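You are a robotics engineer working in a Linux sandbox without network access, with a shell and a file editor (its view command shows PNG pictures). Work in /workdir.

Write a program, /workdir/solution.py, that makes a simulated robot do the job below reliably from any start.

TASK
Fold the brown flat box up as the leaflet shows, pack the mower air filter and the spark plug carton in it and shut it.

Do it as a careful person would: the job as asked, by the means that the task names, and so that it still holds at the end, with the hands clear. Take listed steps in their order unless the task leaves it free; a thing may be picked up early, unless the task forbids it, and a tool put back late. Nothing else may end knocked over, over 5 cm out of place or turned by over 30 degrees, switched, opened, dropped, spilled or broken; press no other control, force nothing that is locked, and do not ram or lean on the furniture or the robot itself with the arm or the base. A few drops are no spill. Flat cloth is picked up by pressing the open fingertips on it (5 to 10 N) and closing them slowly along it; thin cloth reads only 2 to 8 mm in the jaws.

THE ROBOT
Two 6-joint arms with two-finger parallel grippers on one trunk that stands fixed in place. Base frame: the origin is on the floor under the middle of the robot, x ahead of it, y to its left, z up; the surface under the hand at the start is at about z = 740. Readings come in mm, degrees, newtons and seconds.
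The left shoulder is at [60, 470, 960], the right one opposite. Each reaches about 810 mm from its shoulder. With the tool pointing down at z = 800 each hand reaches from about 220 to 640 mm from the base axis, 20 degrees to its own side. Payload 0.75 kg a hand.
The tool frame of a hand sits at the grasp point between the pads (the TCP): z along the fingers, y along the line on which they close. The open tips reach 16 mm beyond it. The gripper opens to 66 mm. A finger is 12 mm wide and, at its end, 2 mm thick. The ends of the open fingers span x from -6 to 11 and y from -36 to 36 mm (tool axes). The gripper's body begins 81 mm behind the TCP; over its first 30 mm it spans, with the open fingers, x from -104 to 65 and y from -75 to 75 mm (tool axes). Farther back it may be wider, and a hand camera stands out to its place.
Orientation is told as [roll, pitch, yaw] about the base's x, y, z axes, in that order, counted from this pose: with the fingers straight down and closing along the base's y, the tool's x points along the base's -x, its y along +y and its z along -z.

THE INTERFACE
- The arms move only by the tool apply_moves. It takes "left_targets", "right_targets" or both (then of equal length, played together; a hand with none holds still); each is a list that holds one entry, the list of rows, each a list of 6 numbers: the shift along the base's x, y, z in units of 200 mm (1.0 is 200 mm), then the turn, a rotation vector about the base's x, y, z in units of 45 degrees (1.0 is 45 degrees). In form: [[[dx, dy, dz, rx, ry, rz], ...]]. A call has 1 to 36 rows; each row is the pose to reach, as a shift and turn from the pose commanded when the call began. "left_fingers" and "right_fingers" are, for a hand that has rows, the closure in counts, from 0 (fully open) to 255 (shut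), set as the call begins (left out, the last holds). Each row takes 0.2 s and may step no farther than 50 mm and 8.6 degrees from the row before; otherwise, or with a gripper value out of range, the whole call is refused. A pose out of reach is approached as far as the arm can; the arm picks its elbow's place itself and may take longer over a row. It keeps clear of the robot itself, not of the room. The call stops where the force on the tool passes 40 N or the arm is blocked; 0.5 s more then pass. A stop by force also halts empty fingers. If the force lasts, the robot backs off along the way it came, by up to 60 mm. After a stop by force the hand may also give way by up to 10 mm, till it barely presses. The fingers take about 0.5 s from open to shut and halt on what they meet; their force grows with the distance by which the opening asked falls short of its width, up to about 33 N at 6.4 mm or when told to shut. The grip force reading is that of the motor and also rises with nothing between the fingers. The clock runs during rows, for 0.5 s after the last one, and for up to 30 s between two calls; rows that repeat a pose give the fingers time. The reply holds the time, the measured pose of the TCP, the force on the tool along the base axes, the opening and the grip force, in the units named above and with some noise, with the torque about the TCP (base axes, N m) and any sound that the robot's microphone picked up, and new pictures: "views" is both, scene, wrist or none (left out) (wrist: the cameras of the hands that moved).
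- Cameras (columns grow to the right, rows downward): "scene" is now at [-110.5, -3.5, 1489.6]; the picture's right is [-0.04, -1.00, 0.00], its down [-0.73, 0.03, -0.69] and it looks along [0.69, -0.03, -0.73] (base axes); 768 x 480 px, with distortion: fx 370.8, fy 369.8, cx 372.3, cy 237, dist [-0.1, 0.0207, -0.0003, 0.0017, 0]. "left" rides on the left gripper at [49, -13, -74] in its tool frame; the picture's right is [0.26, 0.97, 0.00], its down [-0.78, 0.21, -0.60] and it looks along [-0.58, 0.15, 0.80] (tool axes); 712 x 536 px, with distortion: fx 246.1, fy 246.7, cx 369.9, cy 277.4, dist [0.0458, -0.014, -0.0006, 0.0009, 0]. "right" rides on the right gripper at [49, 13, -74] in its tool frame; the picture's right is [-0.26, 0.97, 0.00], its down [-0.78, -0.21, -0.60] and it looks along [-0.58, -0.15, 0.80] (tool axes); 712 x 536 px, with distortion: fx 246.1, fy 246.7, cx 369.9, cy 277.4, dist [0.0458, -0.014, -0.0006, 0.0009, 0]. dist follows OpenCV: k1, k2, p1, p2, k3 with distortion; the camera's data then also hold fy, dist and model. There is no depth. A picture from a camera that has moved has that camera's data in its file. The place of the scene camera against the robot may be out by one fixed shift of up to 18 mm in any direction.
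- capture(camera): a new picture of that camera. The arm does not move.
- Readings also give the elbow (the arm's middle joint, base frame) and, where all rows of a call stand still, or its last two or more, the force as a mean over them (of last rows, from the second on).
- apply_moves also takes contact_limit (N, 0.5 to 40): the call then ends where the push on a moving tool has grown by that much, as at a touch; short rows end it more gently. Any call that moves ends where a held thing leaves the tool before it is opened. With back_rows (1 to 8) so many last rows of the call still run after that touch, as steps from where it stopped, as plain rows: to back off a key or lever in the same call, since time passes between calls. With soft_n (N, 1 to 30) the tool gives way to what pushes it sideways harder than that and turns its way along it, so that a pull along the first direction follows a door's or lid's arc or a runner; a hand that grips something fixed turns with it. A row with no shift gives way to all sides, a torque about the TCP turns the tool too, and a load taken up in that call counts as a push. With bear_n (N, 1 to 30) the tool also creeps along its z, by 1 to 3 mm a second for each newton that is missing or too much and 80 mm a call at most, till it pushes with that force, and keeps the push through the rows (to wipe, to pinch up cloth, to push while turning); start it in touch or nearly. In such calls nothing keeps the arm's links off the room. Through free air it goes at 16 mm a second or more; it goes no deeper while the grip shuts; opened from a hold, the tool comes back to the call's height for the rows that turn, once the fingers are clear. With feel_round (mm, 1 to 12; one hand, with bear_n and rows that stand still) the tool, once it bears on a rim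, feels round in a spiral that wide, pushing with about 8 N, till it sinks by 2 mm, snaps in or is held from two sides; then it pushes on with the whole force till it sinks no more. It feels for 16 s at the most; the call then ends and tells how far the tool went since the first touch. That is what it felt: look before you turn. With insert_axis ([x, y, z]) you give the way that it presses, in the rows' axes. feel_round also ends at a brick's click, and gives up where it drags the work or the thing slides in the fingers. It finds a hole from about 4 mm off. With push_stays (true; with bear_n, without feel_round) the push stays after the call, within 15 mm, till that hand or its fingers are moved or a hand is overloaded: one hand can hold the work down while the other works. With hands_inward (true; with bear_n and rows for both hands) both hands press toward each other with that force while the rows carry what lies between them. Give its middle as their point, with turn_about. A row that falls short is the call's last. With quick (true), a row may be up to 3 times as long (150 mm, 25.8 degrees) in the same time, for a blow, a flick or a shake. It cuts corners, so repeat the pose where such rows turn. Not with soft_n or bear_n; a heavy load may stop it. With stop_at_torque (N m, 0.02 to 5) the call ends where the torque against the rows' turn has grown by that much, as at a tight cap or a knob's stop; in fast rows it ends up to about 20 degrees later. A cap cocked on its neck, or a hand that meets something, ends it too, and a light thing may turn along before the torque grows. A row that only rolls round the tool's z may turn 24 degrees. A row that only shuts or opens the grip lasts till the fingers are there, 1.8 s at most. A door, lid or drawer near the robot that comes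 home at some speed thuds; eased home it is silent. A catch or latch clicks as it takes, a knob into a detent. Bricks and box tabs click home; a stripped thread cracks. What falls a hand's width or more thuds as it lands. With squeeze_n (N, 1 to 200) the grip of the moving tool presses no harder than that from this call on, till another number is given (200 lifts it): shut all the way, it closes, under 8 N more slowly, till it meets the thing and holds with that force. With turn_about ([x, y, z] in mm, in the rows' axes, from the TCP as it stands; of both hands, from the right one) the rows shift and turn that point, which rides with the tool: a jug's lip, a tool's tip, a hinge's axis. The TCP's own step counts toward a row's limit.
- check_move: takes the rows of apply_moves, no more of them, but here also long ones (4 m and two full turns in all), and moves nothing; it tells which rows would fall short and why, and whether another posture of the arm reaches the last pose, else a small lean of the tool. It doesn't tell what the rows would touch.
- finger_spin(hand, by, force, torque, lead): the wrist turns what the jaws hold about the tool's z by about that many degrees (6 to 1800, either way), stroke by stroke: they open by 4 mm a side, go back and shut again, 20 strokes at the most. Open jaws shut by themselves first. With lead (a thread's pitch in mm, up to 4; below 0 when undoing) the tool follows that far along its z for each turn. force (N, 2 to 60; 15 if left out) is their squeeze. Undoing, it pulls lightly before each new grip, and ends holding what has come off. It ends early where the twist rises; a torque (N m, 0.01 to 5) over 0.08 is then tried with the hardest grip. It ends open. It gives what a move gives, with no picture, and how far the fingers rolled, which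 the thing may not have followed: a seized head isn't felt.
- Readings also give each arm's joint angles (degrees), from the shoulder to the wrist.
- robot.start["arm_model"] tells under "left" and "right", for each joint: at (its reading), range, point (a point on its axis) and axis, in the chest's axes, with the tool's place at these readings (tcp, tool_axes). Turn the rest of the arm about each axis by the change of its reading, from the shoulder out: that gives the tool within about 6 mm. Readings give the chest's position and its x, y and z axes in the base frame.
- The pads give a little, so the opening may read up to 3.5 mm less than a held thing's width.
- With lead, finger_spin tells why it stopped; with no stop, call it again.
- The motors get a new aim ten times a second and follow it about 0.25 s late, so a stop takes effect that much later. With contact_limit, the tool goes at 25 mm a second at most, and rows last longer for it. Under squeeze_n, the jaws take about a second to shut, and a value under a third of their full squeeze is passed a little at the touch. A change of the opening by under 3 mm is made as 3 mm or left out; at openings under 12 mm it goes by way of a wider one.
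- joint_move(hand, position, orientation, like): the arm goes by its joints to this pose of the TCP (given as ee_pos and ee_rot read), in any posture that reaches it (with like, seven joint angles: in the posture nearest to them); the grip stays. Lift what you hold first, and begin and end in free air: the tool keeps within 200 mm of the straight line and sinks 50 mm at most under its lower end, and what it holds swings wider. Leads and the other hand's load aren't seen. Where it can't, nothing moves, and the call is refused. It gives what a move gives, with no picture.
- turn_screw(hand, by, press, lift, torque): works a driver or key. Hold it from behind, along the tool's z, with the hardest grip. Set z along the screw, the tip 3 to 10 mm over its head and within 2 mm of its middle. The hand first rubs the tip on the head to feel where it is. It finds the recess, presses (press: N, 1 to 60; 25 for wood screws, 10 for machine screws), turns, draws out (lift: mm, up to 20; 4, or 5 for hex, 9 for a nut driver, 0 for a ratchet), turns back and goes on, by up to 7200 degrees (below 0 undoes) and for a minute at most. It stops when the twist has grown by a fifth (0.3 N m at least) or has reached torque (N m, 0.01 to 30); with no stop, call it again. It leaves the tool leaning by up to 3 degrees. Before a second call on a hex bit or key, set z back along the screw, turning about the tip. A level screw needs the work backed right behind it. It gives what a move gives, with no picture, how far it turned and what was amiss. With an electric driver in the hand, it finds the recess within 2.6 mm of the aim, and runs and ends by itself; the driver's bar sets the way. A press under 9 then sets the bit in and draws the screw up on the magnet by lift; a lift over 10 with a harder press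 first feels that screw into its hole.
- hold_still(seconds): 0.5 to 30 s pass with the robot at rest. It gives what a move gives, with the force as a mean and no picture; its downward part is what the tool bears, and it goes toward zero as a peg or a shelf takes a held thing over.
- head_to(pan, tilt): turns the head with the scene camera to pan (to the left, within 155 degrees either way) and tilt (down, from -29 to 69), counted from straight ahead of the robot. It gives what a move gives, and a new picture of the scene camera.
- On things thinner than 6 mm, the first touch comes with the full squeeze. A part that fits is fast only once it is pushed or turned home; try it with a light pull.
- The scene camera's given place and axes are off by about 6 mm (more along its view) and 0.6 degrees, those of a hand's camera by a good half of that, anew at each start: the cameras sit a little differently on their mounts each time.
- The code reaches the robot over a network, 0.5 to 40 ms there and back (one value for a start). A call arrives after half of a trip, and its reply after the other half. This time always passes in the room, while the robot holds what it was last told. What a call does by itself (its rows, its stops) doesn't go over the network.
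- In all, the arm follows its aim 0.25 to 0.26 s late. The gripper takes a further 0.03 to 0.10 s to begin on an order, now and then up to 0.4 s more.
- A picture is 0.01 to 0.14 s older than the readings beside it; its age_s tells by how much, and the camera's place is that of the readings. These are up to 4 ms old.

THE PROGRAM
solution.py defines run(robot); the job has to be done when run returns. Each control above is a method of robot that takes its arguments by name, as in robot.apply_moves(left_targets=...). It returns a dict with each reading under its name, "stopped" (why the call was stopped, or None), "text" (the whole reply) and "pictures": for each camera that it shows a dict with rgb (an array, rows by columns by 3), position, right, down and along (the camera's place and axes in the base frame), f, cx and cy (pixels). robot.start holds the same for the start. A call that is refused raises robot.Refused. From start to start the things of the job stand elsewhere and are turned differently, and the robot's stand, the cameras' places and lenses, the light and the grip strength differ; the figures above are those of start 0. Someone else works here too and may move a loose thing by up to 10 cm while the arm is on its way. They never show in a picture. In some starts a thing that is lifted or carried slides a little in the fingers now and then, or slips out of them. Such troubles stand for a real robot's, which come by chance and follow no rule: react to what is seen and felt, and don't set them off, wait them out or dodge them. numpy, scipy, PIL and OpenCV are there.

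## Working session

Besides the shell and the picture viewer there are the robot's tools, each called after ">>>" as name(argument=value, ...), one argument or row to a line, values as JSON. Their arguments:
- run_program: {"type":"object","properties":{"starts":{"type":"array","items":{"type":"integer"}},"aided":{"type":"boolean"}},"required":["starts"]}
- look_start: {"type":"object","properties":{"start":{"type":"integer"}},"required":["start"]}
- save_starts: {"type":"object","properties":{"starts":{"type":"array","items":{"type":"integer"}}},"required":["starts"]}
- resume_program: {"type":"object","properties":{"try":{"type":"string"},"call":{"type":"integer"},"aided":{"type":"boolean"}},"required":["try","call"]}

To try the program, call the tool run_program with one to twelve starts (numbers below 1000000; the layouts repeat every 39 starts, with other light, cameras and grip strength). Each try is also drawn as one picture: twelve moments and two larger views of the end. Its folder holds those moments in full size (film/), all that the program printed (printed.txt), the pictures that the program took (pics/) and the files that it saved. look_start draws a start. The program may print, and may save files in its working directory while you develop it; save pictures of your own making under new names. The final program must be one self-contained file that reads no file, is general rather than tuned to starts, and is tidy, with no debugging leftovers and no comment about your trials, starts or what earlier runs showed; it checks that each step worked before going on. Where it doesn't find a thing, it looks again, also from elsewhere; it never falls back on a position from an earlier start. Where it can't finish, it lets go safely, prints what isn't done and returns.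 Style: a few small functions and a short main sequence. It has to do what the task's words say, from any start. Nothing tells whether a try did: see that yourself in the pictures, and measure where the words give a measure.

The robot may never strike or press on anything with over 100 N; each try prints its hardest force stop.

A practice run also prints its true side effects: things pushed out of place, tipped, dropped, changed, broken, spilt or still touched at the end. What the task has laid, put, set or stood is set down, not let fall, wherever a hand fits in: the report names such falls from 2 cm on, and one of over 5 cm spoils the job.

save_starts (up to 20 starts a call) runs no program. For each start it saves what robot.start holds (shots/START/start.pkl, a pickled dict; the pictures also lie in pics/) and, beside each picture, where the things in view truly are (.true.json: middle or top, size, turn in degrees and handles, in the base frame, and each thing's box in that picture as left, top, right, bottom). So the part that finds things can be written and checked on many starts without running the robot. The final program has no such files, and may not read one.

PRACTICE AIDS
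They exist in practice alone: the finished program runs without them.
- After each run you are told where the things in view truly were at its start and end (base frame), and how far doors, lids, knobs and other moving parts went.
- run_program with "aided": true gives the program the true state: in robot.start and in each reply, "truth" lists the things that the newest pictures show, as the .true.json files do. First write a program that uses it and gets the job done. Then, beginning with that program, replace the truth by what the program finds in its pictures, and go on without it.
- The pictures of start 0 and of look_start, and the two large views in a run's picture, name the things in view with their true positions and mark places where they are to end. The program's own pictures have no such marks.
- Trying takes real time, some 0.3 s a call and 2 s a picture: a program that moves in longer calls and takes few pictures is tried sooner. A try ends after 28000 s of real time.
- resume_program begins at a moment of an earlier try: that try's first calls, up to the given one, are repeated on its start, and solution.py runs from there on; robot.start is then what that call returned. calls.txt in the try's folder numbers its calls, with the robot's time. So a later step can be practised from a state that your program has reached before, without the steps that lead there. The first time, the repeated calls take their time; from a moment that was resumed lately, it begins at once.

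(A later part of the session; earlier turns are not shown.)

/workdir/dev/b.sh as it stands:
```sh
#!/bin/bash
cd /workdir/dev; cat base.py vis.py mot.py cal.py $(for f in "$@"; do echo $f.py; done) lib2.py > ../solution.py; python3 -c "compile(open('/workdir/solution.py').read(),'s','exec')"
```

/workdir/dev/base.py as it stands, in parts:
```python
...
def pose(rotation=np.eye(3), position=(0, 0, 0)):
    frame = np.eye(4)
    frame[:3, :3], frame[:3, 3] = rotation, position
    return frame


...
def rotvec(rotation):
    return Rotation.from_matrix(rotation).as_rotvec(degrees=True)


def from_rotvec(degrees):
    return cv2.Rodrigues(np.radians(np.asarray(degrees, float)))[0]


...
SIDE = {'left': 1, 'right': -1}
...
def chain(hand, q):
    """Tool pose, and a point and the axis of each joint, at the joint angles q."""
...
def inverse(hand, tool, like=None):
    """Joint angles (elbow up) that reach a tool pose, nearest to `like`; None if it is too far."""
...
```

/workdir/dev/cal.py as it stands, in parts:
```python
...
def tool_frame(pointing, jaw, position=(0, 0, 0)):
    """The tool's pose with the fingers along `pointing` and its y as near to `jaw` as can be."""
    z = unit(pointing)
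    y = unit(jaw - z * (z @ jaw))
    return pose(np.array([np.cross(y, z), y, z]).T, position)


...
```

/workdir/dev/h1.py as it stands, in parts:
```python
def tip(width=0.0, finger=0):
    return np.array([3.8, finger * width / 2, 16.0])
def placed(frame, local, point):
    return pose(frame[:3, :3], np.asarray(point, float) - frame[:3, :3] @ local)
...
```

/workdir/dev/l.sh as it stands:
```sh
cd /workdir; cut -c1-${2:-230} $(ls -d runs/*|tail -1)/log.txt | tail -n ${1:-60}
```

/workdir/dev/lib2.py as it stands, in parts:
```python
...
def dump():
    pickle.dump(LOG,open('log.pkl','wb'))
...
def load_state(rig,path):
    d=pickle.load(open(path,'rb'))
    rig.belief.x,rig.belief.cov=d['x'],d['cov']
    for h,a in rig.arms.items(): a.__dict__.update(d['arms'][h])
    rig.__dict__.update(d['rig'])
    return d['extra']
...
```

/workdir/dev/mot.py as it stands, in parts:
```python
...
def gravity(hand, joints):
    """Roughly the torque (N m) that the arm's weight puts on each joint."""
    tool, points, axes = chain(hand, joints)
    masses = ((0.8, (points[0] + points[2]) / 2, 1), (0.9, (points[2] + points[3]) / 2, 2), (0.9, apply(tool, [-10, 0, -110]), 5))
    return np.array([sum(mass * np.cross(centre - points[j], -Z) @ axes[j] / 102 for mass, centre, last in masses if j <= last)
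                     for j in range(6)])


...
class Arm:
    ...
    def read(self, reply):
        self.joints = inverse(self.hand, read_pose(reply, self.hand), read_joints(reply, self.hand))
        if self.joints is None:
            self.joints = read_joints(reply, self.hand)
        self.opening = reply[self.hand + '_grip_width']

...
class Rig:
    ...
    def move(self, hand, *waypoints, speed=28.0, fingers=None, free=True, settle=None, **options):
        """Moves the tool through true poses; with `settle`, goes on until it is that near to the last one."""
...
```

>>> resume_program(
  try="runs/008_start4",
  call=22,
  aided=true,
)

```text
start 4: the program ran to its end; ended at 118 s after 48 calls; force stops 5, the hardest at 56 N; side effects: none; picture: runs/020_start4/film.png
truly, at the start (base frame, mm): brown flat box middle [303.0, 89.0, 741.0], turned 20.0 degrees; mower air filter middle [387.0, -162.0, 750.0], turned -9.0 degrees; brown flat box inside top [302.0, 91.0, 743.0], turned 20.0 degrees; spark plug carton middle [323.0, -303.0, 751.0], turned -81.0 degrees; brown flat box right side middle [412.0, 129.0, 741.0], turned to 0.0 degrees (shut 90.0, open 0.0); brown flat box front wall middle [340.0, -11.0, 741.0], turned to -0.0 degrees (shut 90.0, open 0.0); brown flat box wall top middle [349.0, -37.0, 741.0], turned to -0.0 degrees (shut 90.0, open 0.0); brown flat box right front ear middle [449.0, 28.0, 741.0], turned to -0.0 degrees (shut 90.0, open 0.0); brown flat box back wall middle [266.0, 189.0, 741.0], turned to -0.0 degrees (shut 90.0, open 0.0); brown flat box inner wall middle [359.0, -62.0, 741.0], turned to -0.0 degrees (shut 90.0, open 0.0); brown flat box left side middle [194.0, 49.0, 741.0], turned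 to 0.0 degrees (shut 90.0, open 0.0); brown flat box right back ear middle [375.0, 228.0, 741.0], turned to 0.0 degrees (shut 90.0, open 0.0); brown flat box left front ear middle [231.0, -52.0, 741.0], turned to -0.0 degrees (shut 90.0, open 0.0); leaflet middle [635.0, 157.0, 873.0], turned -86.0 degrees; brown flat box lid middle [231.0, 284.0, 741.0], turned to -0.0 degrees (shut 90.0, open 0.0); brown flat box right lid wing middle [330.0, 323.0, 741.0], turned to 0.0 degrees (shut 90.0, open 0.0)
truly, at the end (base frame, mm): brown flat box middle [388.0, -39.0, 742.0], turned 11.0 degrees; mower air filter middle [421.0, -263.0, 750.0], turned 13.0 degrees; brown flat box inside top [388.0, -37.0, 743.0], turned 11.0 degrees; spark plug carton middle [323.0, -303.0, 751.0], turned -81.0 degrees; brown flat box right lid wing middle [453.0, 187.0, 742.0], turned to 0.1 degrees (shut 90.0, open 0.0); brown flat box right back ear middle [483.0, 86.0, 742.0], turned to 0.2 degrees (shut 90.0, open 0.0); brown flat box lid middle [350.0, 165.0, 741.0], turned to 0.1 degrees (shut 90.0, open 0.0); brown flat box back wall middle [368.0, 65.0, 742.0], turned to -0.1 degrees (shut 90.0, open 0.0); brown flat box lid flap middle [332.0, 259.0, 742.0], turned to 0.0 degrees (shut 90.0, open 0.0); brown flat box right side middle [502.0, -18.0, 742.0], turned to 0.1 degrees (shut 90.0, open 0.0); brown flat box left lid wing middle [245.0, 148.0, 742.0], turned to 0.2 degrees (shut 90.0, open 0.0); leaflet middle [641.0, 158.0, 873.0], turned -85.0 degrees; brown flat box left back ear middle [255.0, 44.0, 742.0], turned to 0.4 degrees (shut 90.0, open 0.0); brown flat box left side middle [274.0, -60.0, 742.0], turned to 0.7 degrees (shut 90.0, open 0.0); brown flat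 box right front ear middle [522.0, -123.0, 742.0], turned to 0.3 degrees (shut 90.0, open 0.0); brown flat box front wall middle [407.0, -144.0, 742.0], turned to 0.2 degrees (shut 90.0, open 0.0)
truly, parts that move: brown flat box right side turns from 90 (shut) to 0 (open) degrees: 0 at the start, -1.6 to 1.3 on the way, 0.1 at the end; brown flat box front wall turns from 90 (shut) to 0 (open) degrees: -0 at the start, -0 to 0.5 on the way, 0.2 at the end; brown flat box wall top turns from 90 (shut) to 0 (open) degrees: -0 at the start, -0 to 0.2 on the way, 0.2 at the end; brown flat box right front ear turns from 90 (shut) to 0 (open) degrees: -0 at the start, -1 to 0.6 on the way, 0.3 at the end; brown flat box back wall turns from 90 (shut) to 0 (open) degrees: -0 at the start, -0.5 to 0.7 on the way, -0.1 at the end; brown flat box inner wall turns from 90 (shut) to 0 (open) degrees: -0 at the start, -0 to 0.1 on the way, 0.1 at the end; brown flat box left side turns from 90 (shut) to 0 (open) degrees: 0 at the start, 0 to 1.9 on the way, 0.7 at the end; brown flat box right back ear turns from 90 (shut) to 0 (open) degrees: 0 at the start, -0.1 to 0.4 on the way, 0.2 at the end
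```

```bash
cd /workdir; dev/l.sh 70 155 | grep -v '^left goal'
```

```text
press left True tips [-10.9  -5.9   2.5] [55.1 -6.9  0.3] z [ -2.   -2.  -57.2] w 66.1 0.3 F [-3.2  8.4 28.3] t 62.5
press left True tips [ -5.7 -15.1   2.8] [ 53.  -16.2   1.6] z [ -1.3  -4.3 -57.1] w 58.7 10.4 F [-0.3  6.6 28. ] t 63.5
press left True tips [  5.8 -29.    3.1] [ 35.1 -29.3   9.3] z [ 11.7  -7.2 -55.6] w 29.9 1.0 F [-3.8  0.6 18.4] t 65.4
press left True tips [ 20.4 -44.7   3.3] [ 20.4 -44.7   3.3] z [ 24.3 -10.5 -50.8] w 0.0 1.4 F [-4.8  3.6 22.1] t 67.5
stopped stopped in row 3 (left hand): the force on the tool passed its limit at 40 N (the readings are from after the stop); the commanded pose is now the 
press left False tips [ 24.4 -54.5   3.8] [ 24.4 -54.5   3.8] z [ 27.7 -12.4 -48.6] w 0.0 0.1 F [0.9 1.8 4.7] t 68.5
press left True tips [ 27.  -62.6   3.6] [ 27.  -62.6   3.6] z [ 38.4 -13.7 -40.3] w 0.0 0.0 F [-2.4  6.5 23.6] t 70.6
PEEK 0 top 70.6 [355.0, 50.0, 741.0] 19 t0 side+=1
stopped stopped in row 2 (left hand): the force on the tool passed its limit at 56 N (the readings are from after the stop); the commanded pose is now the 
press left False tips [ 25.3 -66.4   4.9] [ 57.7 -63.9  37.6] z [ 40.  -14.  -38.5] w 46.1 0.5 F [ 1.3 -1.8  0.1] t 71.4
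PEEK 1  74.9 [347.0, 50.0, 742.0] 19 t0 side+=1
LOOK 2 left 0  [301.8  85.4  19.3] side+=1 | TRUE [347.0, 50.0, 742.0] 19 t0 side+=1
press left True tips [ -7.7 -10.9   3.7] [ 57.5 -10.2   2.9] z [ -0.7  -2.8 -57.2] w 65.2 0.1 F [-4.6  9.2 23.4] t 82.7
press left True tips [  2.8 -20.2   3. ] [ 55.9 -19.7   3.2] z [  0.3  -5.5 -57. ] w 53.1 4.7 F [-2.2 10.5 26.2] t 83.6
press left True tips [ 18.3 -35.7   3.5] [ 32.5 -35.4   6.9] z [ 13.4  -8.5 -55.1] w 14.6 0.7 F [-4.  -0.1 15.9] t 85.8
press left True tips [ 30.5 -50.5   3.4] [ 30.5 -50.5   3.4] z [ 26.1 -11.3 -49.7] w 0.0 6.5 F [-1.3  6.7 26.3] t 87.8
press left True tips [ 34.6 -62.3   3.6] [ 34.6 -62.3   3.6] z [ 37.3 -12.8 -41.6] w 0.0 6.1 F [-2.2  4.9 24.6] t 89.7
stopped stopped in row 5 (left hand): the force on the tool passed its limit at 50 N (the readings are from after the stop); the commanded pose is now the 
press left False tips [ 36.  -74.8   8.4] [ 36.  -74.8   8.4] z [ 43.5 -14.3 -34.4] w 0.0 5.5 F [-0.  -3.7  6.4] t 91.2
PEEK 3 top 91.2 [402.0, 2.0, 744.0] 15 t2 side+=-2 front ear+=-1 side-=2 back ear-=1
press left True tips [ 27.1 -79.4   4.4] [ 67.1 -73.2  54.5] z [ 44.2 -14.4 -33.5] w 64.4 0.1 F [ 5.2 -6.7  5.9] t 93.7
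PEEK 4  97.4 [354.0, 2.0, 742.0] 15 t0 side+=1 side-=1
LOOK 5 left 17 (360, 1.338829563380968) [321.7  93.3  18.3] side+=1 side-=1 | TRUE [354.0, 2.0, 742.0] 15 t0 side+=1 side-=1
press left True tips [-7.3 -8.9  2.9] [58.7 -9.9  1.9] z [ -0.9  -2.7 -57.2] w 66.1 0.0 F [-6.2 12.6 26.2] t 105.3
press left True tips [ -0.8 -20.4   3.1] [ 58.1 -21.8   3.6] z [  0.3  -5.5 -57. ] w 58.9 12.1 F [-1.5  4.6 27.5] t 106.3
press left True tips [ 13.3 -36.1   3.5] [ 39.2 -36.6  10.1] z [ 13.8  -8.6 -55. ] w 26.8 0.5 F [-4.   2.6 15.8] t 108.3
press left True tips [ 29.3 -54.3   3.7] [ 29.3 -54.3   3.7] z [ 26.6 -11.8 -49.3] w 0.0 19.1 F [-1.7  3.  22.2] t 110.4
stopped stopped in row 3 (left hand): the force on the tool passed its limit at 42 N (the readings are from after the stop); the commanded pose is now the 
press left False tips [ 36.2 -66.2   4.4] [ 36.2 -66.2   4.4] z [ 30.3 -13.4 -46.7] w 0.0 0.1 F [ 3.2 -6.4  3. ] t 111.4
press left True tips [ 39.  -73.4   3.7] [ 39.  -73.4   3.7] z [ 40.2 -14.4 -38.2] w 0.0 0.0 F [-2.7  8.3 22.6] t 113.3
PEEK 6 top 113.3 [409.0, -43.0, 742.0] 10 t0 side-=1
stopped stopped in row 2 (left hand): the force on the tool passed its limit at 48 N (the readings are from after the stop); the commanded pose is now the 
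press left False tips [ 36.8 -77.7   5. ] [ 71.6 -72.8  43.4] z [ 42.  -14.5 -36.2] w 52.0 1.1 F [ 0.5 -3.4  0.1] t 114.2
PEEK 7  117.9 [388.0, -39.0, 742.0] 11 t0 
LOOK 8 left 0  [321.7  93.3  18.3]  | TRUE [388.0, -39.0, 742.0] 11 t0 
STATE a calls 48 clock 117.9
```

```bash
cd /workdir; cat > dev/e12.py <<'E'
def main(rig):
    load_state(rig,'/workdir/runs/008_start4/state_cal.pkl')
    D=[]
    for hand,p,pt in (('left',[440,420,740],[0,0,-1]),('left',[470,60,743],[.3,-.3,-1]),('right',[440,-380,740],[.2,0.2,-1])):
        arm=rig.arms[hand];F=tool_frame(pt,Y)
        def rec(tag):
            D.append((hand,tag,arm.aim.copy(),arm.joints.copy(),np.r_[rig.reply[hand+'_contact_force'],rig.reply[hand+'_torque']],arm.way.copy(),arm.wanted.copy()))
        def go(d,r=(0,0,0)):
            N=pose(from_rotvec(r)@A0[:3,:3],A0[:3,3]+d);R=arm.aim
            row=[*(N[:3,3]-R[:3,3])/200,*rotvec(N[:3,:3]@R[:3,:3].T)/45]
            rig.reply=rig.robot.apply_moves(**{hand+'_targets':[[[v*k for v in row] for k in (.3,.6,1,1,1)]]});arm.aim=N;arm.read(rig.reply);rec(str(rig.reply['stopped']))
        rig.move(hand,placed(F,tip(),np.array(p)+Z*80),fingers=0);rec('free')
        rig.move(hand,placed(F,tip(),np.array(p)+Z*8));rec('free')
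        A0=arm.aim
        for d in ([0,0,-10],[0,0,-17],[0,0,-24],[6,0,-24],[-6,0,-24],[0,6,-24],[0,-6,-24],[0,0,-24],[0,0,-15],[0,0,-6],[0,0,10],[0,0,40]): go(np.array(d))
        arm.wanted=arm.joints
        rig.move(hand,placed(F,tip(),np.array(p)+Z*120));rec('free')
    pickle.dump((D,{h:a.lag for h,a in rig.arms.items()}),open('ident.pkl','wb'))
E
dev/b.sh h1 fold e12
```

```text
(no output)
```

>>> resume_program(
  try="runs/008_start4",
  call=22,
)

```text
start 4: the program ran to its end; ended at 127 s after 45 calls; force stops 3, the hardest at 46 N; side effects: none; picture: runs/021_start4/film.png
truly, at the start (base frame, mm): brown flat box middle [303.0, 89.0, 741.0], turned 20.0 degrees; mower air filter middle [387.0, -162.0, 750.0], turned -9.0 degrees; brown flat box inside top [302.0, 91.0, 743.0], turned 20.0 degrees; spark plug carton middle [323.0, -303.0, 751.0], turned -81.0 degrees; brown flat box right side middle [412.0, 129.0, 741.0], turned to 0.0 degrees (shut 90.0, open 0.0); brown flat box front wall middle [340.0, -11.0, 741.0], turned to -0.0 degrees (shut 90.0, open 0.0); brown flat box wall top middle [349.0, -37.0, 741.0], turned to -0.0 degrees (shut 90.0, open 0.0); brown flat box right front ear middle [449.0, 28.0, 741.0], turned to -0.0 degrees (shut 90.0, open 0.0); brown flat box back wall middle [266.0, 189.0, 741.0], turned to -0.0 degrees (shut 90.0, open 0.0); brown flat box inner wall middle [359.0, -62.0, 741.0], turned to -0.0 degrees (shut 90.0, open 0.0); brown flat box left side middle [194.0, 49.0, 741.0], turned to 0.0 degrees (shut 90.0, open 0.0); brown flat box right back ear middle [375.0, 228.0, 741.0], turned to 0.0 degrees (shut 90.0, open 0.0); brown flat box left front ear middle [231.0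, -52.0, 741.0], turned to -0.0 degrees (shut 90.0, open 0.0); leaflet middle [635.0, 157.0, 873.0], turned -86.0 degrees; brown flat box lid middle [231.0, 284.0, 741.0], turned to -0.0 degrees (shut 90.0, open 0.0); brown flat box right lid wing middle [330.0, 323.0, 741.0], turned to 0.0 degrees (shut 90.0, open 0.0)
truly, at the end (base frame, mm): brown flat box middle [302.0, 89.0, 742.0], turned 20.0 degrees; mower air filter middle [387.0, -162.0, 750.0], turned -9.0 degrees; brown flat box inside top [301.0, 90.0, 743.0], turned 20.0 degrees; spark plug carton middle [323.0, -303.0, 751.0], turned -81.0 degrees; brown flat box right front ear middle [448.0, 27.0, 742.0], turned to 0.0 degrees (shut 90.0, open 0.0); brown flat box right side middle [411.0, 128.0, 742.0], turned to -0.0 degrees (shut 90.0, open 0.0); leaflet middle [635.0, 157.0, 873.0], turned -86.0 degrees; brown flat box front wall middle [338.0, -11.0, 742.0], turned to 0.0 degrees (shut 90.0, open 0.0); brown flat box wall top middle [348.0, -37.0, 742.0], turned to -0.0 degrees (shut 90.0, open 0.0); brown flat box inner wall middle [357.0, -63.0, 742.0], turned to -0.0 degrees (shut 90.0, open 0.0); brown flat box right back ear middle [375.0, 228.0, 742.0], turned to 0.0 degrees (shut 90.0, open 0.0); brown flat box back wall middle [266.0, 189.0, 742.0], turned to -0.0 degrees (shut 90.0, open 0.0); brown flat box left front ear middle [230.0, -52.0, 742.0], turned to 0.0 degrees (shut 90.0, open 0.0); brown flat box left side middle [193.0, 49.0, 742.0], turned to 0.0 degrees (shut 90.0, open 0.0); hank of rope middle [750.0, -400.0, 784.0], turned -98.0 degrees; brown flat box right lid wing middle [330.0, 323.0, 742.0], turned to -0.0 degrees (shut 90.0, open 0.0)
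truly, parts that move: brown flat box right side turns from 90 (shut) to 0 (open) degrees: 0 at the start, 0 to 0 on the way, -0 at the end; brown flat box front wall turns from 90 (shut) to 0 (open) degrees: -0 at the start, -0 to -0 on the way, 0 at the end; brown flat box wall top turns from 90 (shut) to 0 (open) degrees: -0 at the start, -0 to -0 on the way, -0 at the end; brown flat box right front ear turns from 90 (shut) to 0 (open) degrees: -0 at the start, -0 to -0 on the way, 0 at the end; brown flat box back wall turns from 90 (shut) to 0 (open) degrees: -0 at the start, -0 to -0 on the way, -0 at the end; brown flat box inner wall turns from 90 (shut) to 0 (open) degrees: -0 at the start, -0 to -0 on the way, -0 at the end; brown flat box left side turns from 90 (shut) to 0 (open) degrees: 0 at the start, 0 to 0 on the way, 0 at the end; brown flat box right back ear turns from 90 (shut) to 0 (open) degrees: 0 at the start, 0 to 0 on the way, 0 at the end
```

```bash
cd /workdir; dev/l.sh 5 155 | grep -v 'goal'; cat > dev/t12.py <<'E'
import os
os.environ['PARTS']='base vis mot cal h1'
from dbg import *
np.set_printoptions(precision=2)
D,lag=pickle.load(open('runs/021_start4/ident.pkl','rb'))
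for h in lag: print(h,lag[h])
for hand in SIDE:
    R=[]
    for h,tag,aim,q,w,way,wanted in D:
        if h!=hand: continue
        tool,pts,ax=chain(h,q)
        tau=np.cross(ax,(tool[:3,3]-pts)/1000)@w[:3]+ax@w[3:]
        R.append((inverse(h,aim,q)-q,tau,gravity(h,q),tag))
    dq,tau,g=[np.array([r[i] for r in R]) for i in range(3)]
    grp=np.arange(len(R))//15
    for j in range(6):
        A=np.c_[tau[:,j],np.eye(grp.max()+1)[grp]]
        c=np.linalg.lstsq(A,dq[:,j],rcond=None)[0]
        print(hand,j+1,'deg/Nm',c,'res',np.std(A@c-dq[:,j]).round(3),'range',np.ptp(dq[:,j]).round(2),'g',g[[3,-3],j])
    print([r[3][:12] for r in R if r[3] not in('None','free')])
E
python3 dev/t12.py
```

```text
left [[ 0.09 -2.16 -2.21 -0.81  3.3   0.37]
 [ 0.    0.16 -0.01  0.45  0.69  0.  ]
 [ 0.22  0.66  0.1   0.06  0.05  0.24]]
right [[ 0.41  0.09 -0.99 -0.19  0.73  0.11]
 [ 0.    0.12  0.11  0.57  0.5   0.  ]
 [ 0.21  0.61  0.35  0.14  0.05  0.19]]
left 1 deg/Nm [-0.39 -0.09 -0.16] res 0.16 range 0.87 g [0. 0.]
left 2 deg/Nm [-0.08  1.72  2.47] res 1.153 range 4.63 g [6.83 8.96]
left 3 deg/Nm [-0.01 -0.7  -0.12] res 0.695 range 3.55 g [2.52 3.57]
left 4 deg/Nm [-0.46  0.17  1.17] res 0.197 range 1.66 g [0.   0.05]
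left 5 deg/Nm [ 0.2  -1.53 -2.74] res 0.663 range 4.55 g [0.07 0.33]
left 6 deg/Nm [-0.16 -0.13 -0.98] res 0.231 range 1.65 g [0.   0.02]
['stopped in r', 'stopped in r']
right 1 deg/Nm [-0.36 -0.23] res 0.15 range 1.47 g [0. 0.]
right 2 deg/Nm [-0.37  0.15] res 1.038 range 3.97 g [6.43 6.31]
right 3 deg/Nm [-0.19 -0.37] res 0.283 range 1.87 g [2.42 2.57]
right 4 deg/Nm [-0.71  0.49] res 0.225 range 0.8 g [-0.06 -0.07]
right 5 deg/Nm [-0.24 -0.91] res 0.538 range 1.95 g [0.2 0.2]
right 6 deg/Nm [-0.3  -0.33] res 0.292 range 1.01 g [0.02 0.02]
['stopped in r']
```

```bash
cd /workdir; ls; ls dev runs; wc -l dev/*.py
```

```text
dev
pics
runs
shots
solution.py
start0
tmp
dev:
b.sh
base.py
cal.py
dbg.py
dry.py
e1.py
e10.py
e11.py
e12.py
e2.py
e3.py
e4.py
e5.py
e6.py
e7.py
e8.py
e9.py
fold.py
geom.py
h1.py
l.sh
lib0.py
lib1.py
lib2.py
mot.py
oldfit.py
rect.py
rect2.py
t1.py
t10.py
t11.py
t12.py
t2.py
t3.py
t4.py
t5.py
t6.py
t7.py
t8.py
t9.py
v.py
view.py
vis.py

runs:
003_start4
004_start28
005_start18
006_start18
007_start4
008_start4
009_start4
010_start4
011_start4
012_start4
013_start4
014_start4
015_start4
016_start4
017_start4
018_start4
019_start4
020_start4
021_start4
  174 dev/base.py
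   57 dev/cal.py
   40 dev/dbg.py
   22 dev/dry.py
   16 dev/e1.py
   28 dev/e10.py
   10 dev/e11.py
   18 dev/e12.py
   33 dev/e2.py
   32 dev/e3.py
   11 dev/e4.py
   24 dev/e5.py
   24 dev/e6.py
   20 dev/e7.py
   26 dev/e8.py
   29 dev/e9.py
   47 dev/fold.py
   29 dev/geom.py
   37 dev/h1.py
   43 dev/lib0.py
   22 dev/lib1.py
   46 dev/lib2.py
  165 dev/mot.py
   36 dev/oldfit.py
   18 dev/rect.py
   24 dev/rect2.py
    9 dev/t1.py
   13 dev/t10.py
   13 dev/t11.py
   20 dev/t12.py
   14 dev/t2.py
   16 dev/t3.py
   24 dev/t4.py
   16 dev/t5.py
   42 dev/t6.py
   15 dev/t7.py
   25 dev/t8.py
   16 dev/t9.py
   16 dev/v.py
   16 dev/view.py
  277 dev/vis.py
 1563 total
```

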